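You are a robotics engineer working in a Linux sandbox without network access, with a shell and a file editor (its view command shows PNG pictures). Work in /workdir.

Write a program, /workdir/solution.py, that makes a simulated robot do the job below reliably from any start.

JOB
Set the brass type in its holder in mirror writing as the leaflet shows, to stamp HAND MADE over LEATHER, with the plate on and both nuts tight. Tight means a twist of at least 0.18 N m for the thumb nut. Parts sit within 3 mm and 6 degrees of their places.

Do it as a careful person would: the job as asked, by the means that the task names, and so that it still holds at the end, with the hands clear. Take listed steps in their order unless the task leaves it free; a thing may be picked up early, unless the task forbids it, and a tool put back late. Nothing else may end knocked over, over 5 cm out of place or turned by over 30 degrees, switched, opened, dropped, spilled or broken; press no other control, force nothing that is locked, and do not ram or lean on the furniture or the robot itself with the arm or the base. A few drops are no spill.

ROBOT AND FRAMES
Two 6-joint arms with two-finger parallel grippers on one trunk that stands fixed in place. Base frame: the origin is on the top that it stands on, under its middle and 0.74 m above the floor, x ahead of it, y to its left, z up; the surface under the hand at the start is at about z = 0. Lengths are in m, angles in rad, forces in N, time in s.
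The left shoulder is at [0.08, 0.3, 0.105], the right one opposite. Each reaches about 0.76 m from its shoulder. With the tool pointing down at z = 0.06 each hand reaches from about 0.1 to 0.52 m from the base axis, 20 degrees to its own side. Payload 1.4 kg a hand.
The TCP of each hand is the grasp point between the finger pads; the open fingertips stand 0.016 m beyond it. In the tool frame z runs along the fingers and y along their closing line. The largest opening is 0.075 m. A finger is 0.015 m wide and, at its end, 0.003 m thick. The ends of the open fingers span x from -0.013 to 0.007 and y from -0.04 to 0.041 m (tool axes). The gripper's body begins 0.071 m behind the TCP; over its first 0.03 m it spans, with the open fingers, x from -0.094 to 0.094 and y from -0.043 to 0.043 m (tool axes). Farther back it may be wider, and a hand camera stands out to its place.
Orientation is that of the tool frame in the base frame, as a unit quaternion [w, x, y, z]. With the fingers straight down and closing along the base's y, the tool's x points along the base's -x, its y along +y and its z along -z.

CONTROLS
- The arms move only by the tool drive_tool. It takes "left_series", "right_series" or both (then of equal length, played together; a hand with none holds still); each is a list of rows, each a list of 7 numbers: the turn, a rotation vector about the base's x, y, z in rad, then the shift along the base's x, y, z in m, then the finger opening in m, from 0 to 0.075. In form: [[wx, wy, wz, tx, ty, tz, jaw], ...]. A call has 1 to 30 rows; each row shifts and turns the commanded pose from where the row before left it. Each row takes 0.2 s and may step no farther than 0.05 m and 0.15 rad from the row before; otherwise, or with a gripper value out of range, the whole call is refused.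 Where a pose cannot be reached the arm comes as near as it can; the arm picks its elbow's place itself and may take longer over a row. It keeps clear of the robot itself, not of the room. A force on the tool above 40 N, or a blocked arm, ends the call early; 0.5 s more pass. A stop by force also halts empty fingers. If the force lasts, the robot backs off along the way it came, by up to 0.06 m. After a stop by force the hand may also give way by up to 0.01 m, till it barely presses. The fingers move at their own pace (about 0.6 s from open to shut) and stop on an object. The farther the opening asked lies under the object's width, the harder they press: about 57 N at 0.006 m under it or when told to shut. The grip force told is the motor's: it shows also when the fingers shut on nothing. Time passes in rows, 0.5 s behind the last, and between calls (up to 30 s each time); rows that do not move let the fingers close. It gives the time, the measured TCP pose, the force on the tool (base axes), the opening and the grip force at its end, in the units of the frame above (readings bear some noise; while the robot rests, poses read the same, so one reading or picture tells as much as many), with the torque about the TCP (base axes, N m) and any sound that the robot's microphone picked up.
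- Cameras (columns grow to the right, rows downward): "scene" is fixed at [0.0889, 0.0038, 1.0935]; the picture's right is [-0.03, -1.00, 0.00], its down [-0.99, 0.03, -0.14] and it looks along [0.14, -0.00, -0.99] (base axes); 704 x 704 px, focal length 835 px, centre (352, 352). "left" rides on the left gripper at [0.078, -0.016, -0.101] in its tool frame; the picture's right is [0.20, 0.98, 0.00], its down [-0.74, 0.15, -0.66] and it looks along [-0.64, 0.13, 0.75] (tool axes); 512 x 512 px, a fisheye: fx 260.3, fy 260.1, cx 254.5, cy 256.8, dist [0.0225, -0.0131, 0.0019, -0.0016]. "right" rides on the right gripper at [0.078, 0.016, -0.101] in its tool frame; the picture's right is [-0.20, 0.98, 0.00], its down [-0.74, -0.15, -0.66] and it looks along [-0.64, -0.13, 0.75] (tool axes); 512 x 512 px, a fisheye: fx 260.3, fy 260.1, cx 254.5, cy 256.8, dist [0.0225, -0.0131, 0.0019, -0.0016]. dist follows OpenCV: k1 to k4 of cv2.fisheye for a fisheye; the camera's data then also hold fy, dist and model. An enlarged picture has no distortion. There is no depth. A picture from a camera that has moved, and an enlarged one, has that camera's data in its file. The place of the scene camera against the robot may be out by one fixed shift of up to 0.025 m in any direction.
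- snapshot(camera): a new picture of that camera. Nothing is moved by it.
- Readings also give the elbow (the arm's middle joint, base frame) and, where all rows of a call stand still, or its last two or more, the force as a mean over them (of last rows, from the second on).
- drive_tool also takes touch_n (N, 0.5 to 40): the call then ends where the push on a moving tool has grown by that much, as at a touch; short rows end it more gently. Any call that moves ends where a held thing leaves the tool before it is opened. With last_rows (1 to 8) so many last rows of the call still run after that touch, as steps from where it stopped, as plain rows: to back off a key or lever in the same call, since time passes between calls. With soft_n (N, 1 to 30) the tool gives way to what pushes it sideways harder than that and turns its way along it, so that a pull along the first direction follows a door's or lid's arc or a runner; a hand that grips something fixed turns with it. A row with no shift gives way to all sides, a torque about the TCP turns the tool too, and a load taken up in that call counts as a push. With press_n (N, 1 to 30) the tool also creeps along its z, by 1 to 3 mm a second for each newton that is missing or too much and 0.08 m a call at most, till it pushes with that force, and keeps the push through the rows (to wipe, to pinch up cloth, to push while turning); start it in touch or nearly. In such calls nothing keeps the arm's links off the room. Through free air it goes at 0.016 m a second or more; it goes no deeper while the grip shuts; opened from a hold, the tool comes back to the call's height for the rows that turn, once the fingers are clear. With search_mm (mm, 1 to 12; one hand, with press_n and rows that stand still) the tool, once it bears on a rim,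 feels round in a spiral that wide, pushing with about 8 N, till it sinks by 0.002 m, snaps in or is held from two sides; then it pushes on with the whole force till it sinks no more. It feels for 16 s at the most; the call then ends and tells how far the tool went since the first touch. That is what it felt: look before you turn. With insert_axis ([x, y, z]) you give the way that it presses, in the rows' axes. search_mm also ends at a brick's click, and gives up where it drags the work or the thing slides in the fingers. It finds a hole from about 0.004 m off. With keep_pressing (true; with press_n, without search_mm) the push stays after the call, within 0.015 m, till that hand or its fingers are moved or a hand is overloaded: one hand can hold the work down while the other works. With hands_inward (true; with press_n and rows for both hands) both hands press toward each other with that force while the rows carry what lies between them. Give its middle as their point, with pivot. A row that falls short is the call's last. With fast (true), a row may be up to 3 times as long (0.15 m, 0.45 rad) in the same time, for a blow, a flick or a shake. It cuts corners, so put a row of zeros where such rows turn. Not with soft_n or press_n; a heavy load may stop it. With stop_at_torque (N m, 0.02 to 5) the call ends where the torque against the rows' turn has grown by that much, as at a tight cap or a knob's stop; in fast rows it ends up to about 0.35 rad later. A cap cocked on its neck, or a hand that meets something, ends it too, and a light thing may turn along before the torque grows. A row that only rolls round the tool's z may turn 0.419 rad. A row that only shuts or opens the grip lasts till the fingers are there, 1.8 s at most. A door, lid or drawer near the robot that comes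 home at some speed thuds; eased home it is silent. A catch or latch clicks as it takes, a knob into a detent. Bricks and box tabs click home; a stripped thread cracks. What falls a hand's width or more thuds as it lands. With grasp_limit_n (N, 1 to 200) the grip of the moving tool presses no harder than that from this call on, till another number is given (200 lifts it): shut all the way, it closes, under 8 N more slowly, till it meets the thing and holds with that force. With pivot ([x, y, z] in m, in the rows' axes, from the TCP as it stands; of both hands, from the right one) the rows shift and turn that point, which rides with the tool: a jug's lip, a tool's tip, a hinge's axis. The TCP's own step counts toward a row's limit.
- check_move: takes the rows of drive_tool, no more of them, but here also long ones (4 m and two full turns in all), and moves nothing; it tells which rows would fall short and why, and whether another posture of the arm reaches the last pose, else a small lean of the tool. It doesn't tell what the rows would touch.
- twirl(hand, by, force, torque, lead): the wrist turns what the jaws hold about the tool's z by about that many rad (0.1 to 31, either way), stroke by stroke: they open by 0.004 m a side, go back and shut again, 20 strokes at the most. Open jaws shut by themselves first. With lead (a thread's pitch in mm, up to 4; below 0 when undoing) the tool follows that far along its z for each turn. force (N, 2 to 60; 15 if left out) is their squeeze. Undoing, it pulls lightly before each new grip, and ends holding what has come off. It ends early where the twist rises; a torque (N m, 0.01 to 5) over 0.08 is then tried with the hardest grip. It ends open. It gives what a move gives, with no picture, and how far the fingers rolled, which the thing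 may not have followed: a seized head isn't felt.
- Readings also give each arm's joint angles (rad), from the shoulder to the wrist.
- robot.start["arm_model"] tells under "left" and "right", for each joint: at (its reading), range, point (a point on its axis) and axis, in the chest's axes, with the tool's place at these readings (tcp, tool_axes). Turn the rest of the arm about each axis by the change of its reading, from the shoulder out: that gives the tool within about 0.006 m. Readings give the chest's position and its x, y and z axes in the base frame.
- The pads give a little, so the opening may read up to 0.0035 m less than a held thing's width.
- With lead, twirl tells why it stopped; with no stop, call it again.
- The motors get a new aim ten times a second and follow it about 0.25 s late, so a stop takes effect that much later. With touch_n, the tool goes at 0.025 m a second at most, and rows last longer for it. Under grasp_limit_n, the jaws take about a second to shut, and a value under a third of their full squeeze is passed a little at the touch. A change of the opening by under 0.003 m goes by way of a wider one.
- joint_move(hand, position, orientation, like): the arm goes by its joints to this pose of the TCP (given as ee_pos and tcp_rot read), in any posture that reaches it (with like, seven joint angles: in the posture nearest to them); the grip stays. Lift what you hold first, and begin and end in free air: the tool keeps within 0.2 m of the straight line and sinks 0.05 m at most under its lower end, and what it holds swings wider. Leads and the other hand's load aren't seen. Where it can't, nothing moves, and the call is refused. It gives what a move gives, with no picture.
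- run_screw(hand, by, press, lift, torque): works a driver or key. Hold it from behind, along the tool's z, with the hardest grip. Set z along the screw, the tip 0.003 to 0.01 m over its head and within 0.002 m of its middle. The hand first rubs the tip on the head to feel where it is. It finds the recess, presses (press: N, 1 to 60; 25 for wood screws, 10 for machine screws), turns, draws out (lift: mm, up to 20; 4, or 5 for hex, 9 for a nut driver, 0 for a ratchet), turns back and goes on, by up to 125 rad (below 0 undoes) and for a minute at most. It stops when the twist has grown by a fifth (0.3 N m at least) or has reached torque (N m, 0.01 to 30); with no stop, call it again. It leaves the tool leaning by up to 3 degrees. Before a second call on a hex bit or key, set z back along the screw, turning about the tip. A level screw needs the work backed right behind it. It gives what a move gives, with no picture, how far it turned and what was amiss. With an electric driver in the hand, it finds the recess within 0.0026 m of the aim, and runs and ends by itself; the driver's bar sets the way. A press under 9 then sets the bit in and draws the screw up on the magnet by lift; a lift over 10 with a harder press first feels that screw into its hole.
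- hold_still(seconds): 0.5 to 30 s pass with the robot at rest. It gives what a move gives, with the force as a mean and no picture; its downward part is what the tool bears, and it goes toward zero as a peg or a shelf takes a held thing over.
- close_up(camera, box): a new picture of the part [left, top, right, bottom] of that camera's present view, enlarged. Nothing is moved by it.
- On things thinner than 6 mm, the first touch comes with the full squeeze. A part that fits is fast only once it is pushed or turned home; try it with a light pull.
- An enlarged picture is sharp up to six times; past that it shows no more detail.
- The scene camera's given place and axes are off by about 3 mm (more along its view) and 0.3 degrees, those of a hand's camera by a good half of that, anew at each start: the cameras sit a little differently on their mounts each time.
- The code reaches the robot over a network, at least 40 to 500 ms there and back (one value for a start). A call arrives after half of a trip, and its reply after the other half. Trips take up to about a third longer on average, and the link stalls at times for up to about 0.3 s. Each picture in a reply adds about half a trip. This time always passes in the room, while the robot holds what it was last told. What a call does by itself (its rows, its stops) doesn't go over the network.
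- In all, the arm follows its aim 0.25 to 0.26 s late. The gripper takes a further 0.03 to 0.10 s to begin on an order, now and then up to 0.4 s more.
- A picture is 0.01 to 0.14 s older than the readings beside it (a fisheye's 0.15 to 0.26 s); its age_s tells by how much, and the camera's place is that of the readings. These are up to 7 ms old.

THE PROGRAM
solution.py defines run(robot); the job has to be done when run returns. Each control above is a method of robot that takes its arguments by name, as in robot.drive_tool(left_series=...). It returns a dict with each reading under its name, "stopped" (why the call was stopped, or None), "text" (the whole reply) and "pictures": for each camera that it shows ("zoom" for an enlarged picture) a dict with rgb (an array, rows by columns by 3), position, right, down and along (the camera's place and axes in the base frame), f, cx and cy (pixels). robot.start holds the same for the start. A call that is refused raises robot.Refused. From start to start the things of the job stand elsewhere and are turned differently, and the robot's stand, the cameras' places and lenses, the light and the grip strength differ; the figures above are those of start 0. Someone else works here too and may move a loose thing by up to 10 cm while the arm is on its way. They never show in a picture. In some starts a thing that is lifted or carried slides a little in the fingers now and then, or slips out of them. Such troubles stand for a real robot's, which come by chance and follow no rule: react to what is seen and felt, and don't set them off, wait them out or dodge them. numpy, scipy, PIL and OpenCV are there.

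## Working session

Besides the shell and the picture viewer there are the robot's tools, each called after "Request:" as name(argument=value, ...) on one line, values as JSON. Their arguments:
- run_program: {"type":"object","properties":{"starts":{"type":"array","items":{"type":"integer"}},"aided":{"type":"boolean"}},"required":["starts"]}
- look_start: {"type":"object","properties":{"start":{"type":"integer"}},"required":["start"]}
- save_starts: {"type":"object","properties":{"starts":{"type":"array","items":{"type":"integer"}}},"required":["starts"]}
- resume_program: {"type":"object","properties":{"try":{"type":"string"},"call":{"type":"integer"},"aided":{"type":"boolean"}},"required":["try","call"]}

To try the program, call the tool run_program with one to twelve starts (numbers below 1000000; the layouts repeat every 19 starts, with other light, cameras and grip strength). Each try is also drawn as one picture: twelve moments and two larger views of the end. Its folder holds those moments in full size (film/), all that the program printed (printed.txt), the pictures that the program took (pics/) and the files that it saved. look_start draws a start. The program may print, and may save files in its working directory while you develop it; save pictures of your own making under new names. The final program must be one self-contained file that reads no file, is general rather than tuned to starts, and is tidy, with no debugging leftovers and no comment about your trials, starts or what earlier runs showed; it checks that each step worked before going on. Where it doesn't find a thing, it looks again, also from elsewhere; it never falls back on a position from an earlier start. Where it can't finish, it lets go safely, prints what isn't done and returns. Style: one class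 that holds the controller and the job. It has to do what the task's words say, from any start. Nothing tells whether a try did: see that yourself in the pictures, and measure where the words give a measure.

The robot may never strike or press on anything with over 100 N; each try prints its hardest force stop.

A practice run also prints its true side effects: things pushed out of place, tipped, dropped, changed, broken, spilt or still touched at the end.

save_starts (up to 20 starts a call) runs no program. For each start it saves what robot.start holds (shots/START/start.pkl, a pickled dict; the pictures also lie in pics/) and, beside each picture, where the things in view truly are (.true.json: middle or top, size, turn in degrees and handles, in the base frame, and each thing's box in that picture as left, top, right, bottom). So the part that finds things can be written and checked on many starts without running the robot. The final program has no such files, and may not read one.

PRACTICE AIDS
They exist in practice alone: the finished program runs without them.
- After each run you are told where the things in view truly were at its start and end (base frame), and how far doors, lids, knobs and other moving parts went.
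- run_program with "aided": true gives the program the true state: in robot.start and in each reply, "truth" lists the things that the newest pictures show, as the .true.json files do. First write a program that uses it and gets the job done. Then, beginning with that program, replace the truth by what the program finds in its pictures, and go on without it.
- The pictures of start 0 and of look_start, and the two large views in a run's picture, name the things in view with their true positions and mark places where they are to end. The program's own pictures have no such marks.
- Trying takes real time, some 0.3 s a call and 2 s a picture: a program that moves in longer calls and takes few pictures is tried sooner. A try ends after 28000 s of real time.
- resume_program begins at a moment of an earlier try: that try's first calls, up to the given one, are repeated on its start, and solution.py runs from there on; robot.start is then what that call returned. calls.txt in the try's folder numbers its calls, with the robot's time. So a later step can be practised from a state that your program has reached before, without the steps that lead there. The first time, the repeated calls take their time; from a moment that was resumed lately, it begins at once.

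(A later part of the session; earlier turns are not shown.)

```bash
cd /workdir; cat src/e_find.py src/f_hand.py
```

```text
# ---------------------------------------------------------------- finding the parts

AT_REST = ((0.003, 0.003, 0.001), (0.8, 0.8, 6))     # the doubt (m, degrees) about a part on a known floor
FROM_HAND = ((0.004, 0.004, 0.002), (1, 1, 6))
ASKEW = (0.006, 8)
HEIGHTS = np.arange(0.008, 0.062, 0.0075)       # at which the middle of a part that lies askew is looked for
MM, TEMPLATE_HALF = 0.001, 19


def resting(corners, R, xy, floor):
    """The pose of a part with the turn R that stands on the floor."""
    return pose(R, (*xy[:2], floor - (corners @ R[2]).min()))


def headings(R, span, step):
    return [rz(a) @ R for a in np.radians(np.arange(0, span, step))]


def levelled(T):
    """The nearest pose with its z straight up."""
    return pose(swing(T[:3, 2], UP) @ T[:3, :3], T[:3, 3])


def beyond(T, half, points):
    """How far the points lie outside a rectangle round the pose T (below zero inside it)."""
    return (abs(apply(inv(T), points)[..., :2]) - half).max(-1)


def glyph_images(cell=0.0004, half=0.0068):
    n, images = round(2 * half / cell), {}
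    for letter, outlines in OUTLINES.items():
        image = np.zeros((8 * n, 8 * n), np.float32)
        cv2.fillPoly(image, [np.round((o + half) / cell * 8).astype(np.int32) for o in outlines], 1.0)
        images[letter] = cv2.GaussianBlur(cv2.resize(image, (n, n), interpolation=cv2.INTER_AREA), (0, 0), 0.8)
    return images


GLYPH_IMAGES = glyph_images()


def read_letter(view, T):
    """The letters that a piece's face may bear, as (likeness, letter, pose), the likeliest first."""
    found = []
    for quarter in range(4):
        turned = T @ pose(rz(quarter * np.pi / 2))
        face, _ = flatten(view, turned @ shift(z=PIECE_FACE), (-0.0078, -0.0078), (0.0079, 0.0079), 0.0004)
        bright, yellow = face[..., 0] + face[..., 1], np.sqrt(np.maximum(face[..., 0] - face[..., 2], 0) + 4)
        found += [(max(float(cv2.matchTemplate(shade, glyph, cv2.TM_CCOEFF_NORMED).max()) for shade in (bright, yellow)),
                   letter, turned) for letter, glyph in GLYPH_IMAGES.items()]
    return sorted(found, key=lambda f: -f[0])


def legible(guesses):
    """Whether the first of these guesses is a good match, and clearly better than any other letter."""
    likeness, letter, _ = guesses[0]
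    return likeness > max(0.76, next(other for other, rival, _ in guesses if rival != letter) + 0.035)


def brassiness(view, image):
    """How much each colour is like brass (0 to 1); where the view allows for glare, pale colours count too."""
    red, green, blue = np.moveaxis(image, -1, 0)
    yellow = (red - blue) / (red + green + blue + 40) * (green > 0.6 * red)
    if view.glare:
        return np.maximum((yellow - 0.02) / 0.05, (np.minimum(red, green) - 200) / 25).clip(0, 1)
    return ((yellow - 0.07) / 0.07).clip(0, 1)


def colours(view, points):
    return sample(view.smooth, pixels(view, points)[None])[0]


def brass_spots(view, z, masks, faces=()):
    """The middles, at the height z, of the piece-sized patches of brass in the view's part of the table.

    Brass on the masks does not count, but for more of it on the faces than a letter accounts for.
    """
    cell = 0.002
    brass, shown = flatten(changed(view, smooth=brassiness(view, view.smooth)), shift(z=z), view.low, view.high, cell)
    masked, on_face = (hidden(solids, grid_on(shift(z=z), view.low, view.high, cell), view.pose[:3, 3]) for solids in (masks, faces))
    brass = shown * np.where(masked, (2 * brass - 1) * on_face, brass)
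    near, around = cv2.GaussianBlur(brass, (0, 0), 3), cv2.blur(brass, (41, 41))
    j, i = np.nonzero((near == cv2.dilate(near, np.ones((7, 7)))) & (near > 0.2) & (around < 0.45))
    return at_height(np.c_[i, j] * cell + view.low, z)[np.argsort(-near[j, i])]


def brass_match(view, T):
    """How much of a piece's outline is filled with brass, and how much of the strip round it."""
    inside = apply(T, box_corners(*[np.linspace(-h, h, 5) for h in (0.0065, 0.0065, 0.0105)]))
    around = apply(T, box_corners(*[np.linspace(-h, h, 7) for h in (0.0105, 0.0115, 0.015)]))
    around = around[~covered(view, placed(T, PIECES[None].solids, 0.001) + view.decoys, around)]
    shown = [points[in_sight(view, points)] for points in (inside, around)]
    return [float(brassiness(view, colours(view, points)).mean()) if len(points) else 0.0 for points in shown]


def end_doubt(view, T):
    """How much the colour of the end that shows tells against a piece's pose: its foot is all brass, its face not."""
    facing = unit(apply(inv(T), view.pose[:3, 3]))[2]
    points = apply(T, box_corners(*[np.linspace(-0.006, 0.006, 7)] * 2, (PIECE_FACE if facing > 0 else PIECE_BOTTOM,)))
    shade = colours(view, points[shown]) if (shown := in_sight(view, points)).sum() > 20 and abs(facing) > 0.2 else None
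    if shade is None:
        return 0.0
    dim, bright = np.percentile(shade[:, 0] - shade[:, 2], (15, 85))
    mottled = np.interp((bright - dim) / (abs(bright) + 8), (0.3, 0.6), (0, 1))
    return 0.25 * (1 - mottled if facing > 0 else mottled) + np.interp(facing, (0.5, 0.7), (0, 0.07))


def fit_piece(view, T, prior, width):
    """Fits a piece near the pose T, with its letter if that can be read; its score tells how well."""
    fit = changed(refine([view], PIECES[None], T, upright_spread(T, *prior), width), letter=None)
    faced = fit.pose[:3, 2] @ unit(view.pose[:3, 3] - T[:3, 3]) > 0.35 and fit.share > 0.4
    if faced and legible(guesses := read_letter(view, fit.pose)):
        likeness, letter, _ = guesses[0]
        fit = changed(best_of(refine([view], PIECES[letter], B, upright_spread(B, *prior), width / 2)
                              for other, same, B in guesses[:4] if same == letter and other > likeness - 0.05), letter=letter)
    inside, outside = brass_match(view, fit.pose)
    fit.score = fit.share * min(1, inside / 0.3) * min(1, fit.count / 80) + 0.3 * (inside - 1) - 0.6 * outside \
        + (0.2 if fit.letter else -end_doubt(view, fit.pose))
    return fit


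def knurling(view, T):
    """How clearly a nut that is seen edge-on shows stripes across its rim, as an addition to its score."""
    facing = unit(apply(inv(T), view.pose[:3, 3]))
    if abs(facing[2]) > 0.37:
        return 0.0
    a = math.atan2(facing[1], facing[0]) + np.linspace(-0.9, 0.9, 48)
    rim = [at_height(NUT_RADIUS * np.c_[np.cos(a), np.sin(a)], z) for z in np.linspace(-0.003, 0.003, 5)]
    shade = np.sqrt(sample(view.smooth, pixels(view, apply(T, rim))).mean(2) + 10)
    stripes = np.median(abs(np.median(shade - cv2.blur(shade, (7, 1)), axis=0)))
    return float(np.interp(stripes, (0.03, 0.1, 0.3), (-0.4, 0, 0.15)))


def fit_nut(view, T, prior, width):
    """Fits a nut near the pose T; its score tells how well, and how free of colour its upper half is."""
    fit = refine([view], NUT, T, upright_spread(T, *prior), width)
    upper = apply(fit.pose, at_height(ring(0.008), 0)) + 0.003 * UP
    colour = np.median(colours(view, upper), axis=0)
    tint = float(np.ptp(colour) / (colour.sum() + 40))
    faces = refine([view], NUT_FACES, fit.pose, spread(0.0003, 0.5), 0)        # glare drowns the outer rim
    share = max(fit.share, 0.5 * (fit.share + faces.share) if faces.count > 75 else 0)
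    fit.letter, fit.score = None, share * min(1, fit.count / 80) - 4 * max(0, tint - 0.09) + knurling(view, fit.pose)
    return fit


def floor_under(slab, points):
    return np.where(beyond(slab, SLAB_HALF, points) < 0, SLAB_TOP, 0.0)


def unsupported(kind, T, slab, floor):
    """How far a part on this floor would reach into the slab, or have its middle beyond the slab's edge."""
    if floor:
        return beyond(slab, SLAB_HALF, T[:3, 3])
    return -beyond(slab, SLAB_HALF, apply(T, kind.corners)).min()


def part_at(view, kind, spot, slab, reach, prior):
    """The piece or nut at rest on the slab or the mat that shows near this spot."""
    cell = max(min(pixel_size(view, spot), 0.0007), 0.0004, reach / 40)
    best = Record(score=-1.0)
    for turns in kind.turns:
        for floor in (0.0, SLAB_TOP):
            poses = [resting(kind.corners, R, along_ray(view, spot, floor + 0.01), floor) for R in turns]
            if unsupported(kind, poses[0], slab, floor) < reach + 0.005:
                for _, T in search(view, kind.shape, poses, reach, cell, 2, 80):
                    fit = kind.fit(view, T, prior, 2 * cell)
                    fit.score -= np.interp(unsupported(kind, fit.pose, slab, floor), (0.002, 0.008), (0, 0.3))
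                    best = max(best, fit, key=lambda fit: fit.score)
        if best.score > 0.85 and best.letter:
            break
    return best


def tumble_templates(kind):
    """For each of the kind's tumbles a row, with cells of a millimetre: its edges by direction, its sides and its face."""
    size = np.full(2, 2 * TEMPLATE_HALF + 1)
    above = Record(pose=pose(np.diag([1, -1, -1]), 0.17 * UP), dist=None, focal=(170, -170), centre=TEMPLATE_HALF,
                   size=size + 9, blockers=[])
    rows = []
    for T in map(pose, kind.tumbles):
        points, along, _ = seen_edges(above, NUT_KNURLED if kind is NUT_KIND else kind.shape, T)
        uv, ahead = (pixels(above, apply(T, p)) for p in (points, points + 1e-4 * along))
        layers = np.zeros((10, *size), np.float32)
        np.add.at(layers, (way_of(ahead - uv), *np.round(uv).astype(int).T[::-1]), 1 / crowding(uv, 0.8))
        face = at_height(rectangle((0.0075, 0.0075)), PIECE_SHOULDER) * (T[2, 2] > 0.1)
        for layer, corners in zip(layers[8:], (kind.corners, face)):
            cv2.fillConvexPoly(layer, cv2.convexHull(np.int32(8 * pixels(above, apply(T, corners)))), 1.0, shift=3)
        layers[8] -= layers[9]
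        rows.append(sparse.csr_matrix(layers.ravel()))
    return sparse.vstack(rows)


def tumble_search(view, kind, middle, reach):
    """The poses round the middle, turned any way, that match the picture's edges and its brass best, as (score, pose)."""
    kind.templates = tumble_templates(kind) if kind.templates is None else kind.templates
    n, plane = round(reach / MM), pose(swing(UP, unit(view.pose[:3, 3] - middle)), middle)
    grid = (plane, np.full(2, -TEMPLATE_HALF - n) * MM, np.full(2, TEMPLATE_HALF + n + 0.5) * MM, MM)
    image, shown = flatten(view, *grid, view.blockers)
    brass, odd = brassiness(view, image), ~covered(view, view.decoys, grid_on(*grid))
    colour = np.array([np.minimum(2 * brass - 1, 0.2 + odd), 0.6 * brass * odd]) * 0.06 * (kind is PIECE_KIND)
    layers = np.float32(np.r_[edge_maps(image, shown) * (0.6 + 0.4 * odd) - 0.12, colour] * shown)
    windows = np.lib.stride_tricks.sliding_window_view(layers, (2 * n + 1, 2 * n + 1), (1, 2))
    scores = kind.templates @ windows.reshape(-1, (2 * n + 1) ** 2)
    j, i = np.divmod(scores.argmax(1), 2 * n + 1)
    return [(scores[k].max(), plane @ pose(kind.tumbles[k], ((i[k] - n) * MM, (j[k] - n) * MM, 0)))
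            for k in np.argsort(-scores.max(1))[:60]]


def part_askew(view, kind, eye, spot, reach):
    """The piece or nut, turned any way, that shows near the ray from the eye through the spot."""
    view, ground = changed(view, glare=False), placed(np.eye(4), view.ground, 0.004)

    def footing(T):
        """One if a part with this pose would rest on something, and less if it would hang in the air or be inside."""
        below = hidden(ground, T[:3, 3] - 0.012 * UP, T[:3, 3])
        return 1.0 if below and distance(view.ground, T[:3, 3]) > 0.0015 else 0.65

    middles = [m for m in (eye + np.outer((HEIGHTS - eye[2]) / (spot[2] - eye[2]), spot - eye)) if in_view(view, pixels(view, m))]
    found = [(score * footing(T), T) for middle in middles for score, T in tumble_search(view, kind, middle, reach)]
    starts, best = [], Record(score=-1.0, worth=0.0)
    for _, T in sorted(found, key=lambda f: -f[0]):
        if len(starts) < 24 and not any(alike(kind, T, B) for B in starts):
            starts.append(T)
            fit = kind.fit(view, T, ASKEW, 0.0018)
            fit.worth = worth_of(view, kind, fit) * footing(fit.pose)
            best = fit if fit.worth > max(best.worth, 25) else best
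    return best


def worth_of(view, kind, fit):
    """How much of the picture a part's fit explains, and how well."""
    return evidence(view, PIECES[fit.letter] if kind is PIECE_KIND else kind.shape, fit.pose) * max(0.0, fit.score)


def alike(kind, A, B):
    """Whether a piece or a nut looks much the same in the two poses."""
    same = np.diag(A[:3, :3].T @ B[:3, :3])
    return apart(A, B) < 0.015 and (min(abs(same[0]), same[2]) if kind is PIECE_KIND else abs(same[2])) > 0.94


def nut_spots(view, z):
    """The places at the height z in the view's part of the table that show a nut's outline, as (score, place)."""
    found, bare, size = [], changed(view, blockers=[]), view.high - view.low
    counts = np.ceil(size / 0.09).astype(int)
    for middle in at_height((np.argwhere(np.ones(counts)) + 0.5) / counts * size + view.low, z):
        for turns in NUT_KIND.turns:
            poses = [pose(R, middle) for R in turns]
            found += search(bare, NUT, poses, 0.05, max(0.0007, pixel_size(view, middle)), 2, 70, alone=0.011)
    return [(score, T[:3, 3]) for score, T in found if score > 0.1 and in_sight(view, T[None, :3, 3] + 0.005 * UP)[0]]


def part_for(kind, fit, askew=False):
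    return Record(kind=kind, pose=fit.pose, letter=fit.letter, askew=askew, seen_close=False)


def outlines_of(parts, grow):
    return [s for part in parts for s in placed(part.pose, part.kind.shape.solids, grow)]


def rival_of(view, kind, fit, slab):
    """The other kind of small part, and its fit in the same place."""
    other = NUT_KIND if kind is PIECE_KIND else PIECE_KIND
    return other, part_at(view, other, fit.pose[:3, 3], slab, 0.01, AT_REST)


def small_parts(views, slab):
    """The pieces and nuts that the views show at rest on the slab or the mat."""
    parts = []

    def add(view, kind, spot, reach):
        if not covered(view, outlines_of(parts, 0.003), spot[None])[0]:
            fit = part_at(view, kind, spot, slab, reach, AT_REST)
            if fit.score > kind.least_score and not fit.letter:
                kind, fit = max((kind, fit), rival_of(view, kind, fit, slab), key=lambda found: found[1].score)
            if fit.score > kind.least_score + 0.1 and all(apart(fit.pose, p.pose) > 0.015 for p in parts):
                parts.append(part_for(kind, fit))

    for view in views:
        for spot in brass_spots(view, 0.02, view.blockers):
            add(view, PIECE_KIND, spot, 0.014)
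    spots = [(score, spot, view) for view in views for score, spot in nut_spots(view, 0.012)]
    for score, spot, view in sorted(spots, key=lambda s: -s[0])[:40]:
        add(view, NUT_KIND, spot, 0.005)
    return parts


def stray_parts(view, kind):
    """The part of this kind, if any, that the view shows best askew or on top of something, other than its decoys."""
    if kind is PIECE_KIND:
        spots = brass_spots(changed(view, glare=False), 0.0, view.decoys, view.faces)
< truncated lines 290-303 >
...fine([view], SLAB, T, spread(0.015, (0.1, 0.1, 2)), 0.006)
                   for _, T in search(view, SLAB, poses, 0.25, 0.004))


def find_leaflet(view, slab):
    poses = [slab @ pose(rz(np.radians(a)), (0, 0.18, -SLAB_TOP)) for a in range(-15, 16)]
    return best_of(refine([view], LEAFLET, T, spread((0.02, 0.02, 0.001), (0.5, 0.2, 2)), 0.005)
                   for _, T in search(view, LEAFLET, poses, 0.15, 0.004))


def bedded(view, slab, T):
    """The holder that shows at T, as it comes to rest on the slab, the mat or both."""
    bottom = box_corners(np.linspace(-0.14, 0.14, 57), np.linspace(-0.033, 0.033, 9), (0,))
    for _ in range(2):
        T = levelled(T)
        points = apply(T, bottom)
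        plane = linprog([0, 0, 1], -at_height((points - T[:3, 3])[:, :2], 1), -floor_under(slab, points),
                        bounds=(None, None)).x
        T = pose(swing(UP, unit(np.r_[-plane[:2], 1])) @ T[:3, :3], along_ray(view, T[:3, 3], plane[2] + HOLDER_THICKNESS))
    return T


def find_long_part(view, tiles, shape, slab, span, rest=shift(z=0.027)):
    """The fits of the holder or the plate that lie about as high and as tilted as the pose rest."""
    fits = []
    poses = [pose(R, (*slab[:2, 3], rest[2, 3])) for R in headings(rest[:3, :3], 180, 1.5)]
    for _, T in search(changed(view, blockers=[]), shape, poses, 0.36, 0.003, 8, masks=view.blockers):
        coarse = refine([view], shape, T, spread((0.01, 0.01, 0.008), (3, 4, 2)), 0.004)
        near = [tile for tile in tiles if in_view(tile, pixels(tile, apply(coarse.pose, shape.points))).mean() > 0.15]
        for R in headings(np.eye(3), span, 180) if near and coarse.share > 0.3 else ():
            B = coarse.pose @ pose(R)
            fits.append(refine(near, shape, B, spread((0.01, 0.01, 0.005), (3, 4, 2)), 0.0015))
            fits[-1].views = near
    return [fit for fit in fits if fit.count > 0.2 * len(shape.points)]


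def still_there(views, shape, T):
    fit = refine(views, shape, T, spread(0.003, 0.7), 0.002)
    return fit.share > 0.75 and fit.count > 0.2 * len(shape.points) and apart(fit.pose, T) < 0.005


def find_near(view, shape, T, metres, degrees, tries):
    """A large part that is about that far from the pose T."""
    guesses = np.r_[np.zeros((1, 4)), np.random.default_rng(0).normal(size=(tries, 4))]
    poses = [shift(z=metres * g[0]) @ T @ pose(turn(np.radians(degrees) * g[1:])) for g in guesses]
    cell = max(pixel_size(view, T[:3, 3]), metres / 8)
    return best_of(refine([view], shape, B, spread(metres, degrees), 2.5 * cell, T)
                   for _, B in search(view, shape, poses, 3 * metres, cell, 2 + tries // 40))


def find_plate(view, tiles, slab):
    """The plate, on its bars or wherever else it has come to lie; or None."""
    for rest in (shift(z=0.027), shift(z=0.045), pose(rx(0.4), 0.028 * UP), pose(rx(-0.4), 0.028 * UP)):
        fit = best_of(fit for fit in find_long_part(view, tiles, PLATE, slab, 180, rest) if blueness(view, fit.pose) > 0.12)
        note("plate", round(fit.share, 2), fit.share and fit.pose[:3, 3].round(3))
        if fit.share > 0.6:
            plate = part_for(PLATE_KIND, changed(fit, letter=None), angle(fit.pose[:3, 2], UP) > 0.04)
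            plate.on_bars = not plate.askew and apart(fit.pose, slab @ shift(y=0.075, z=0.015)) < 0.025
            if plate.on_bars:
                plate.pose = levelled(pose(fit.pose[:3, :3], along_ray(view, fit.pose[:3, 3], PLATE_ON_BARS)))
            return plate
    return None


def blueness(view, T):
    """How blue the plate's middle bar is, if it has the pose T."""
    red, green, blue = colours(view, apply(T, box_corners(np.linspace(-0.1, 0.1, 15), (0,), (0,)))).T
    return float(np.median((blue - red) / (red + green + blue + 40)))


def fit_plate(view, T, prior, width):
    fit = refine([view], PLATE, T, upright_spread(T, *prior), width)
    fit.letter, fit.score = None, fit.share
    return fit
# ---------------------------------------------------------------- the hand and its grips

WIDE_OPEN, FINGERTIP = 0.075, 0.0158
PAD = np.array([0.0, 0.0, 0.0115])      # the middle of what the fingertips pinch, in the tool's frame
FRICTION = np.array([0.002, 0.003, 0.002, 0.003, 0.003, 0.003])     # how far each joint trails its command
HOVER = 0.045                           # from how high the hand comes down on a place
LOOKOUT = 0.033                         # at what height it stops on the way, to look
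GAP = 0.011                             # how much wider than a part the fingers open
PITCHES = np.radians([-29, -24, -13, 0, 7, 14, 21, 29, 37, 44, 51])         # above zero the camera's side is lowered

# One finger, shut; the rest of the hand as balls (x, y, z, radius).
FINGER = np.array([(x, y, FINGERTIP - h) for h in (0, 0.005, 0.01, 0.016, 0.024, 0.033, 0.044, 0.056)
                   for x in np.linspace(-0.005 - 0.9 * h, 0.007, 3 + int(h / 0.008))
                   for y in (0, np.interp(h, (0, 0.028, 0.065), (0.0023, 0.007, 0.022)))])
FINGER_SOLID = hull(FINGER)
PALM = np.array([(x, y, -0.066, 0.017) for x in np.linspace(-0.095, 0, 5) for y in (-0.032, 0, 0.032)]
                + [(0.08, y, -0.105, 0.03) for y in (-0.008, 0.008)] + [(0.04, 0, -0.1, 0.025)]
                + [(-0.044, 0, z, 0.04) for z in (-0.11, -0.14, -0.17)])
FLOOR = np.array([[0.0, 0.0, 1.0, 0.0]])
POLE = [cylinder(0.05, (0, 0.048)), cylinder(0.036, (0, 0.11)), box((-0.35, 0.022), (-0.025, 0.025), (0.1, 0.8))]
ARM_BASES = {side: [cylinder(0.05, (0, 0.145), (0.06, 0.3 * side))] for side in SIDE.values()}


def finger_solids(tool, opening):
    return [(FINGER_SOLID * [1, s, 1, 1]) @ inv(tool @ shift(y=s * opening / 2)) for s in (1, -1)]


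def arm_balls(arm, q, opening):
    """The hand and forearm in the world, as middles and radii."""
    places, tool = joint_frames(arm.side, q + joint_error(q, arm.error))
    finger = FINGER + [0, opening / 2, 0]
    points = np.r_[apply(tool, np.r_[finger, finger * [1, -1, 1], PALM[:, :3]]), np.linspace(places[2], places[3], 6)]
    return apply(inv(arm.from_world), points), np.r_[np.zeros(2 * len(finger)), PALM[:, 3], [0.045] * 6]


BODY = stacked(POLE + [s for solids in ARM_BASES.values() for s in solids])


def elbow_room(arm, q):
    """How far the hand is from the robot's body and from its own upper arm."""
    places, tool = joint_frames(arm.side, q)
    hand, radii = apply(tool, np.r_[PALM[:, :3], [PAD]]), np.r_[PALM[:, 3], 0.015]
    upper_arm = np.linalg.norm(hand[:, None] - np.linspace(places[1], places[2], 10), axis=2).min(1) - 0.03
    forearm = gaps(BODY, np.linspace(places[2], places[3], 6)).min() - 0.025
    return min((np.minimum(gaps(BODY, hand), upper_arm) - radii).min(), forearm)


def arm_solids(arm):
    """The links of an arm where it stands."""
    places, tool = joint_frames(arm.side, arm.q)
    cube = box_corners(*[(-0.04, 0.04)] * 3)
    links = [hull(np.r_[a + cube, b + cube]) for a, b in zip(places[1:4], places[2:5])]
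    return links + placed(tool, [box((-0.11, 0.11), (-0.06, 0.06), (-0.2, 0.02))])


def grips_on(kind, R):
    """The tool's poses, in the part's frame, for taking a part that rests with the turn R."""
    grips, up = [], R[2]
    lowest = (kind.corners @ up).min() + kind.floor_gap
    for axis, width, pinch, doubt in kind.holds:
        for y, pitch in itertools.product((axis, -axis), PITCHES) if abs(axis @ up) < 0.3 else ():
            z = -unit(up - y * (y @ up))
            tool = np.c_[np.cross(y, z), y, z] @ ry(-pitch)
            T = pose(tool, pinch - tool @ PAD)
            tip = apply(T, box_corners((-0.005, 0.007), (-width / 2, width / 2), (FINGERTIP,)))
            T[:3, 3] -= z * max(0, lowest - (tip @ up).min())
            grips.append(Record(pose=T, approach=T, width=width, opening=width + GAP, blind=False,
                                cost=doubt + 0.5 * (pitch - kind.best_pitch) ** 2))
            grips[-1].plain = grips[-1]
    return grips


def cramped_grips(grips, up):
    """The grips made off the middle, higher or askew; the closing fingers then square the part up."""
    found = []
    for grip, aside, higher, skew, lean in itertools.product(grips, (0, 0.004, -0.004), (0, 0.003),
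                                                             (0, 0.3, -0.3), (0, 0.28, -0.28)):
        level = np.cross(grip.pose[:3, 1], up)
        T = shift(*aside * level + higher * up) @ grip.pose
        pad = shift(*apply(T, PAD))
        found.append(changed(grip, pose=T, approach=pad @ pose(turn(skew * up) @ turn(lean * level)) @ inv(pad) @ T,
                             opening=grip.opening + 0.008 * (abs(skew) + abs(lean)),
                             cost=grip.cost + 60 * (abs(aside) + higher) + abs(skew) + 1.5 * abs(lean)))
    return found


def grabs_on(part):
    """Grips from above across a part that lies any way, the best first; how it then sits in the fingers is not known."""
    corners, grabs = part.kind.corners @ part.pose[:3, :3].T, []
    axes = [part.pose[:3, :3] @ axis for axis, _, _, _ in part.kind.holds]
    narrowest = min(headings(np.eye(3), 180, 2), key=lambda R: np.ptp(corners @ R[:, 1]))
    for R, pitch, aside, higher in itertools.product(headings(narrowest, 360, 15), PITCHES[1:-1:2], (0, 0.004, -0.004),
                                                     np.arange(-0.002, corners[:, 2].max(), 0.003)):
        across, tool = corners @ R[:, 1], R @ ry(-pitch) @ DOWN
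        T = pose(part.pose[:3, :3].T) @ pose(tool, R @ (aside, (across.min() + across.max()) / 2, higher) - tool @ PAD)
        grabs.append(Record(pose=T, approach=T, width=min(width for _, width, _, _ in part.kind.holds), blind=True,
                            opening=np.ptp(across) + GAP, cost=1.5 * math.acos(min(1, abs(axes @ R[:, 1]).max()))
                            + 20 * np.ptp(across) + 70 * (abs(aside) + higher) + 0.5 * (pitch - 0.1) ** 2))
    return sorted(grabs, key=lambda grab: grab.cost)


def settings_down(kind, stage, grip):
    """The part's poses for letting go at a stage: level, or tipped so far that the hand need not lean too much."""
    tool = stage.pose[:3, :3] @ grip[:3, :3]
    if abs(tool[2, 1]) > 0.25:
        return []
    pitch = math.atan2(-tool[2, 0], -tool[2, 2])
    most = kind.tips[2] if stage.rest else abs(grip[:2, 1]) @ kind.tips[:2]
    tips = {pitch - min(max(pitch, low), high) for low, high in np.radians([(-20, 40), (-27, 44), (-33, 47)])}
    return [resting(kind.corners, turn(tool[:, 1] * tip) @ stage.pose[:3, :3], stage.pose[:3, 3], stage.floor)
            for tip in tips if abs(tip) < most]


def kind_of(name, shape, corners, fit, rests, spans, holds, **more):
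    """A kind of part. Each hold is a closing line, the width along it, the point to pinch and a cost."""
    low, high = corners.min(0), corners.max(0)
    kind = Record(name=name, shape=shape, corners=corners, fit=fit, rests=rests, box=box(*zip(low, high)),
                  templates=None,
                  turns=[headings(R, span, 10) for R, span in zip(rests, spans)],
                  cloud=box_corners(*[np.linspace(a, b, 2 + int((b - a) / 0.014)) for a, b in zip(low, high)]),
                  holds=[(np.array(axis, float), width, np.array(pinch), cost) for axis, width, pinch, cost in holds],
                  **more)
    kind.grips = [grips_on(kind, R) for R in rests]
    return kind


# Heights over a part's seat: at entry it first meets the holder, it is pushed toward release, and within inside it is on.
# Tipped by up to tips (upright about its x or y, or lying), it falls back. The hand seats it at a pitch within leans.
PIECE_KIND = kind_of("piece", PIECES[None], PIECE_CORNERS, fit_piece, PIECE_RESTS, (180, 360, 360, 180),
                     [((0, 1, 0), 0.0159, (0, 0, 0.0065), 0), ((1, 0, 0), 0.0159, (0, 0, 0.0055), 0.1),
                      ((0, 0, 1), 0.0253, (0, 0, 0), 0.3)],
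                     tumbles=[swing(UP, z) @ R for z in directions(180) for R in headings(np.eye(3), 180, 15)], least_score=0.55,
                     floor_gap=0.0025, best_pitch=0.2, tips=(0.5, 0.39, 0.45), leans=(-0.3, 0.56),
                     entry=POCKET_DEPTH, inside=(-0.006, 0.0028), release=0.003)
NUT_KIND = kind_of("nut", NUT, NUT_CORNERS, fit_nut, NUT_RESTS, (10, 180),
                   [((*xy, 0), 2 * NUT_RADIUS, (0, 0, 0), 0) for xy in ring(1, 12)[:6]]
                   + [((0, 0, 1), 2 * NUT_HALF, (0, 0, 0), 0.3)],
                   tumbles=[swing(UP, z) for z in directions(400)[:200]], least_score=0.62,
                   floor_gap=0.003, best_pitch=0.0, tips=(0.7, 0.7, 0), leans=(-0.08, 0.08),
                   entry=0.009, inside=(0.0025, 0.0072), release=0.0005)
PLATE_KIND = kind_of("plate", PLATE, box_corners((-0.138, 0.138), (-0.0292, 0.0292), (-PLATE_THICKNESS, 0)),
                     fit_plate, [np.eye(3)], (180,),
                     [((0, 1, 0), 2 * PLATE_HALF[1], (x, 0, -0.002), 8 * abs(x)) for x in (0, -0.03, 0.03)],
                     least_score=0.55, floor_gap=-0.002, best_pitch=0.05, tips=(0.05, 0.05, 0), leans=(-0.45, 0.56),
                     entry=0.0175, inside=(-0.003, 0.0095), release=0.004)


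def shape_of(part):
    return PIECES[part.letter] if part.kind is PIECE_KIND else part.kind.shape


# A piece is eased into its pocket by one corner. Each step: how far toward that corner along x and y and
# how high over the seat (mm), and how far it leans that way along x and y (rad).
EASING = np.array([(-1, -2, 13, 0.06, 0.11), (-2, -3.5, 13, 0.12, 0.22), (-2, -3.5, 10, 0.12, 0.22),
                   (-2, -3.5, 6.5, 0.12, 0.22), (0, -3.5, 6.5, 0.12, 0.22), (2, -3.5, 6, 0.12, 0.22),
                   (4, -3.5, 5.5, 0.12, 0.22), (4, -3.5, 5.5, 0.12, 0.22), (2, -2, 5, 0.06, 0.22),
                   (1, 0, 4.5, 0.03, 0.22), (1, 2, 4.5, 0, 0.22), (1, 4, 4.5, 0, 0.22), (1, 5, 4, 0, 0.22),
                   (0.5, 4, 3, 0, 0.15), (0.5, 3, 2, 0, 0.07), (0, 2, 0, 0, 0), (0, 0, -2, 0, 0)]) * (1e-3, 1e-3, 1e-3, 1, 1)


def eased(seat, corner, x, y, z, lean_x, lean_y):
    """A piece's pose on the holder at one step of EASING toward the corner (the signs of x and y)."""
    foot = shift(*seat[:3, 3]) @ shift(z=PIECE_BOTTOM)
    R = rx(-lean_y * corner[1]) @ ry(lean_x * corner[0])
    return foot @ pose(R, (x * corner[0], y * corner[1], z)) @ inv(foot) @ seat


# The seats on the holder.
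PLATE_SEAT = shift(z=PLATE_THICKNESS)
NUT_SEATS = {stud: shift(*stud, PLATE_SEAT[2, 3] + NUT_HALF) for stud in STUDS}
PIECE_SEATS = {pocket: shift(*pocket, -POCKET_DEPTH - PIECE_BOTTOM) for pocket in POCKETS}
NUT_GRIP = pose(DOWN, PAD + 0.0015 * UP)        # the tool over a nut's seat while it turns the nut
NUT_OPENING = 2 * NUT_RADIUS + 0.014
STROKE_STEP = 0.135
FIRM, ENOUGH = 0.42, 0.29       # the twist to tighten to, and the one that will do if the work turns along first
HALF_TURN = pose(rz(np.pi))
SAME_HALF_TURNED = ("H", "N", "*")
PATIENCE = 24       # so many steps in a row may bring the job no further
```

```bash
cd /workdir; sed -n 283,308p src/e_find.py; cat src/g_motion.py
```

```text
    return parts


def stray_parts(view, kind):
    """The part of this kind, if any, that the view shows best askew or on top of something, other than its decoys."""
    if kind is PIECE_KIND:
        spots = brass_spots(changed(view, glare=False), 0.0, view.decoys, view.faces)
    else:
        spots = [spot for _, spot in sorted(nut_spots(view, 0.022) + nut_spots(view, 0.042), key=lambda s: -s[0])
                 if not covered(view, view.decoys, spot)]
    fits = [part_askew(view, kind, view.pose[:3, 3], spot, 0.011) for spot in spots[:4]]
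    note("askew", kind.name, [(spot.round(3).tolist(), "%.2f %.0f" % (fit.score, fit.worth)) for spot, fit in zip(spots, fits)])
    fits = [fit for fit in fits if fit.score > kind.least_score + 0.05 and distance(view.decoys, fit.pose[:3, 3]) > 0.001]
    return [changed(part_for(kind, fit, askew=True), seen_from=view.pose[:3, 3])
            for fit in sorted(fits, key=lambda fit: fit.worth)[-1:]]


def find_slab(view):
    """The slab, as high or low as it seems to the camera."""
    poses = [pose(rz(np.radians(a)), (0.33, 0, SLAB_TOP + dz)) for dz in (0, -0.015, 0.015) for a in range(-110, -69)]
    return best_of(refine([view], SLAB, T, spread(0.015, (0.1, 0.1, 2)), 0.006)
                   for _, T in search(view, SLAB, poses, 0.25, 0.004))


def find_leaflet(view, slab):
    poses = [slab @ pose(rz(np.radians(a)), (0, 0.18, -SLAB_TOP)) for a in range(-15, 16)]
class Trouble(Exception):
    """A step has not worked; the table has to be looked over again."""


class TypeSetter:
    """Sets the type, puts the plate on and tightens the nuts.

    The world is the scene camera's frame. Each arm is calibrated against it with its own camera,
    and every grip and insertion is aimed from a fresh picture of that camera.
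    """

    def __init__(self, robot):
        self.robot = robot
        self.arms = [Record(name=name, side=side, error=np.zeros(len(ERROR_SPREAD)), from_world=np.eye(4),
                            lead=np.zeros(6), jaw=WIDE_OPEN, held=None, parked=False, calibrated=False,
                            lens=view_of(robot.start["pictures"][name])) for name, side in SIDE.items()]
        self.take_readings(robot.start)
        for arm in self.arms:
            arm.aim, arm.mount = arm.q, inv(true_tool(arm, arm.q)) @ arm.lens.read
        self.slab = self.leaflet = self.holder = self.plate = None
        self.scene_shift = np.eye(4)
        self.parts = []             # the loose pieces and nuts
        self.doubted = []           # the places where a part was lost, or was not found from close by
        self.filled = set()         # the pockets that hold their piece
        self.plate_on = False
        self.nuts_on = {}           # for each stud with a nut, whether that is tight
        self.shunned = []           # the arms and postures with which a step has failed
        self.unrest = 0.0           # grows while the job comes no further, so that plans vary
        self.last_trouble = None
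        self.random = np.random.default_rng(0)

    # ------------------------------------------------------------ moving

    def take_readings(self, reply):
        for arm in self.arms:
            R = Rotation.from_quat(np.roll(reply[arm.name + "_tcp_rot"], -1)).as_matrix()
            arm.q = joint_angles(arm.side, pose(R, reply[arm.name + "_ee_pos"]))
            arm.width, arm.torque = reply[arm.name + "_grip_width"], np.array(reply[arm.name + "_torque"])
        return reply

    def rows_for(self, arm, path, rest=1):
        """The rows that take the arm from its aim through the path, leading each joint by its friction."""
        poses = [joint_frames(arm.side, arm.aim + arm.lead)[1]]
        for q in path:
            arm.lead, arm.aim = np.clip(arm.lead + 1.5 * (q - arm.aim), -FRICTION, FRICTION), q
            poses.append(joint_frames(arm.side, q + arm.lead)[1])
        poses += poses[-1:] * rest
        return [np.r_[turn_of(B[:3, :3] @ A[:3, :3].T), B[:3, 3] - A[:3, 3], arm.jaw].tolist()
                for A, B in zip(poses, poses[1:])]

    def follow(self, arm, path, rest=1, **options):
        """Drives along a path of joint readings; tells whether it came to the end without a stop."""
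        rows, arm.parked = self.rows_for(arm, path, rest), False
        for first in range(0, len(rows), 30):
            reply = self.take_readings(self.robot.drive_tool(**{arm.name + "_series": rows[first:first + 30]}, **options))
            if arm.held and arm.jaw == 0 and arm.width < arm.held.width - 0.007:
                note("slip", said(reply), true_tool(arm, arm.q)[:3, 3].round(3))
                self.forget(arm.held.part, true_tool(arm, arm.q)[:3, 3])
                opening, arm.held, arm.aim = arm.held.width + 0.008, None, arm.q
                self.grip(arm, min(opening, WIDE_OPEN))
                raise Trouble("a part slipped out of the fingers")
            if reply["stopped"]:
                note("stopped", reply["stopped"], reply[arm.name + "_contact_force"])
                arm.aim = arm.q
                return False
        return True

    def move(self, arm, T, step=0.012, **options):
        """Takes the tool straight to the pose T."""
        start = true_tool(arm, arm.aim)
        way = twist_of(inv(start) @ T)
        n = math.ceil(max(np.linalg.norm(way[:3]) / step, np.linalg.norm(way[3:]) / 0.1, 1))
        first, last = readings_for(arm, start) - arm.aim, readings_for(arm, T)
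        path = [readings_for(arm, start @ twist(way * k / n)) - first * (1 - k / n) for k in range(1, n)]
        return self.follow(arm, [*path, last], **options)

    @staticmethod
    def descent(arm, T, height):
        """The joint readings on a way down to that height over T that ends with each joint moving one set way.

        So the joints' friction leaves the same offset each time, and a measured miss can be aimed off.
        """
        heights = np.linspace(HOVER - 0.008, height, 2 + int((HOVER - 0.008 - height) / 0.011))
        top, *path = [readings_for(arm, shift(z=z) @ T) for z in (HOVER, *heights)]
        way = np.where(top - path[0] > -0.002, 1, -1)
        return [path[0] + way * np.maximum(abs(top - path[0]), 0.014), *path]

    def hover(self, arm, T, opening=None):
        """Brings the hand over the pose T, to where it can look."""
        top, *path = self.descent(arm, T, LOOKOUT)
        self.travel(arm, top, opening, path)
        arm.aim = arm.q

    def come_down(self, arm, T, height=0.0):
        """Draws straight up from close by and comes down anew, to that height over the pose T."""
        path, here = self.descent(arm, T, height), true_tool(arm, arm.aim)
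        rise = max(0.0, T[2, 3] + LOOKOUT - here[2, 3])
        up = [readings_for(arm, shift(z=z) @ here) for z in np.linspace(0, rise, 1 + int(rise / 0.01))[1:]]
        if not self.follow(arm, up + self.joint_path(arm, [[arm.aim, *up][-1], path[0]]) + path[1:]):
            raise Trouble("the hand was stopped on its way down")

    def home_in(self, arm, T):
        """Makes up for what the hand lacks of the pose T, if that is much; gives the twist that is still lacking."""
        for _ in range(2):
            if apart(true_tool(arm, arm.q), T) > 0.0028:
                note("home in", (twist_of(inv(T) @ true_tool(arm, arm.q)) * MMDEG).round(1))
                arm.aim = arm.q
                self.move(arm, T, step=0.003)
        return twist_of(inv(true_tool(arm, arm.q)) @ T)

    def lift(self, arm, height, step=0.012):
        if not self.move(arm, shift(z=height) @ true_tool(arm, arm.aim), step):
            raise Trouble("the hand was stopped as it rose")

    def grip(self, arm, opening, force=200):
        arm.jaw = opening
        self.follow(arm, [], rest=2, grasp_limit_n=force)

    @staticmethod
    def joint_path(arm, corners):
        """Joint readings from corner to corner, in steps that a row can take."""
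        path = []
        for a, b in zip(corners, corners[1:]):
            poses = [joint_frames(arm.side, q)[1] for q in np.linspace(a, b, 7)]
            steps = np.array([twist_of(inv(A) @ B) for A, B in zip(poses, poses[1:])]).reshape(-1, 2, 3)
            n = math.ceil(6 * (np.linalg.norm(steps, axis=2) / (0.033, 0.125)).max())
            path += list(np.linspace(a, b, n + 1)[1:])
        return path

    @staticmethod
    def raised(arm, q, rise, pull):
        """The joint readings with the tool higher and drawn in toward the arm's base."""
        inward = min(pull, max(0.0, math.hypot(*joint_frames(arm.side, q)[1][:2, 3] - (0.06, 0.3 * arm.side)) - 0.25))
        T = shift(-inward * math.cos(q[0]), -inward * math.sin(q[0]), rise) @ joint_frames(arm.side, q)[1]
        return np.clip(joint_angles(arm.side, T), *EASY_REACH)

    def way_to(self, arm, goal):
        """The path to the joint readings goal that keeps best clear of everything."""
        room, start = self.obstacles(arm), arm.q
        width, wide_berth = arm.width if arm.held else max(arm.jaw, arm.width), 0.022 if arm.calibrated else 0.04
        at_ends = min(self.clearance(arm, q, width, room, arm.held) for q in (start, goal))

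        def way(rise, pull, via=()):
            over = [self.raised(arm, q, rise, pull) for q in (start, goal)] if rise else []
            path = self.joint_path(arm, [start, *over[:1], *via, *over[1:], goal]) or [goal]
            free = np.array([self.clearance(arm, q, width, room, arm.held) for q in
                             np.r_[path, (np.r_[[start], path][:-1] + path) / 2]])
            return Record(path=path, least=free.min(),
                          cost=100 * (np.maximum(wide_berth - free, 0) ** 2).sum() + 0.2 * rise + 0.001 * len(path))

        best = min((way(*over) for over in ((0, 0), (0.035, 0), (0.07, 0.04), (0.12, 0.1))), key=lambda way: way.cost)
        for _ in range(60):
            if best.least > min(wide_berth / 2, at_ends - 0.003):
                break
            via = np.clip((start + goal) / 2 + self.random.normal(0, 0.4, 6), *EASY_REACH)
            best = min(best, way(self.random.choice((0, 0.05)), 0, [via]), key=lambda way: way.cost)
        note("travel", arm.name, len(best.path), "least %.3f" % best.least, _)
        if best.least < min(0.0, self.clearance(arm, start, width, room, arm.held)) - 0.002:
            raise Trouble("there is no free way for the hand")
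        return best.path

    def travel(self, arm, goal, opening=None, onward=()):
        """Goes to the joint readings goal, and on through more of them."""
        arm.aim, arm.jaw = arm.q, arm.jaw if opening is None else opening
        if not self.follow(arm, [*self.way_to(arm, goal), *onward]) \
                or apart(true_tool(arm, arm.q), true_tool(arm, arm.aim)) > 0.02:
            raise Trouble("the hand did not get where it was sent")

    @staticmethod
    def parking(arm):
        heading = 1.8 * arm.side
        place = (0.06 + 0.37 * math.cos(heading), 0.3 * arm.side + 0.37 * math.sin(heading), 0.12)
        return joint_angles(arm.side, pose(rz(heading) @ ry(-0.3) @ DOWN, place))

    def swing_aside(self):
        """Takes both arms from where they start out to the sides."""
        paths = [self.joint_path(arm, [arm.q, self.parking(arm)]) for arm in self.arms]
        count = max(map(len, paths))
        self.take_readings(self.robot.drive_tool(**{arm.name + "_series": self.rows_for(arm, path, count - len(path))
                                                    for arm, path in zip(self.arms, paths)}))
        for arm in self.arms:
            arm.parked = True

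    def park(self, but=None):
        """Takes the arms, but for that one, out to the sides."""
        for arm in self.arms:
            if arm is not but and not arm.parked:
                self.travel(arm, self.parking(arm))
                arm.parked = True

    # ------------------------------------------------------------ what is in the way

    def mounted(self, plate=True):
        """The solids of what has been put on the holder, in its frame."""
        solids = [s for pocket in self.filled for s in placed(PIECE_SEATS[pocket], PIECES[None].solids)]
        solids += placed(PLATE_SEAT, [PLATE_KIND.box]) * (plate and self.plate_on)
        return solids + [s for stud in self.nuts_on for s in placed(NUT_SEATS[stud], [cylinder(NUT_RADIUS, (-0.005, 0.01))])]

    def stands(self):
        """The solids of the arms' bases and of the pole between them."""
        bases = [s for arm in self.arms for s in placed(inv(arm.from_world), ARM_BASES[arm.side])]
        return bases + placed(shift(*np.mean([arm.error[BASE_ERROR][:2] for arm in self.arms], axis=0)), POLE)

    def solids(self, without=None):
        """All that stands on the table, apart from the arms and that part."""
        loose = [part for part in self.parts + [self.plate] * (not self.plate_on) if part and part is not without]
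        solids = self.stands() + placed(self.slab, SLAB.solids) + placed(self.leaflet, LEAFLET.solids)
        solids += placed(self.holder, HOLDER.solids + self.mounted()) if self.holder is not None else []
        return solids + [s for part in loose for s in placed(part.pose, PLATE.solids if part is self.plate else [part.kind.box])]

    def obstacles(self, arm=None, without=None):
        without = arm.held.part if arm and arm.held else without
        return stacked([FLOOR] + self.solids(without) + placed(self.slab, BARS))

    @staticmethod
    def clearance(arm, q, opening, room, held=None):
        """How far the arm, and what it holds, is from the nearest obstacle."""
        points, radii = arm_balls(arm, q, opening)
        least = (gaps(room, points) - radii).min()
        if held:
            least = min(least, gaps(room, apply(true_tool(arm, q) @ held.pose, held.part.kind.cloud)).min())
        return float(least)
```

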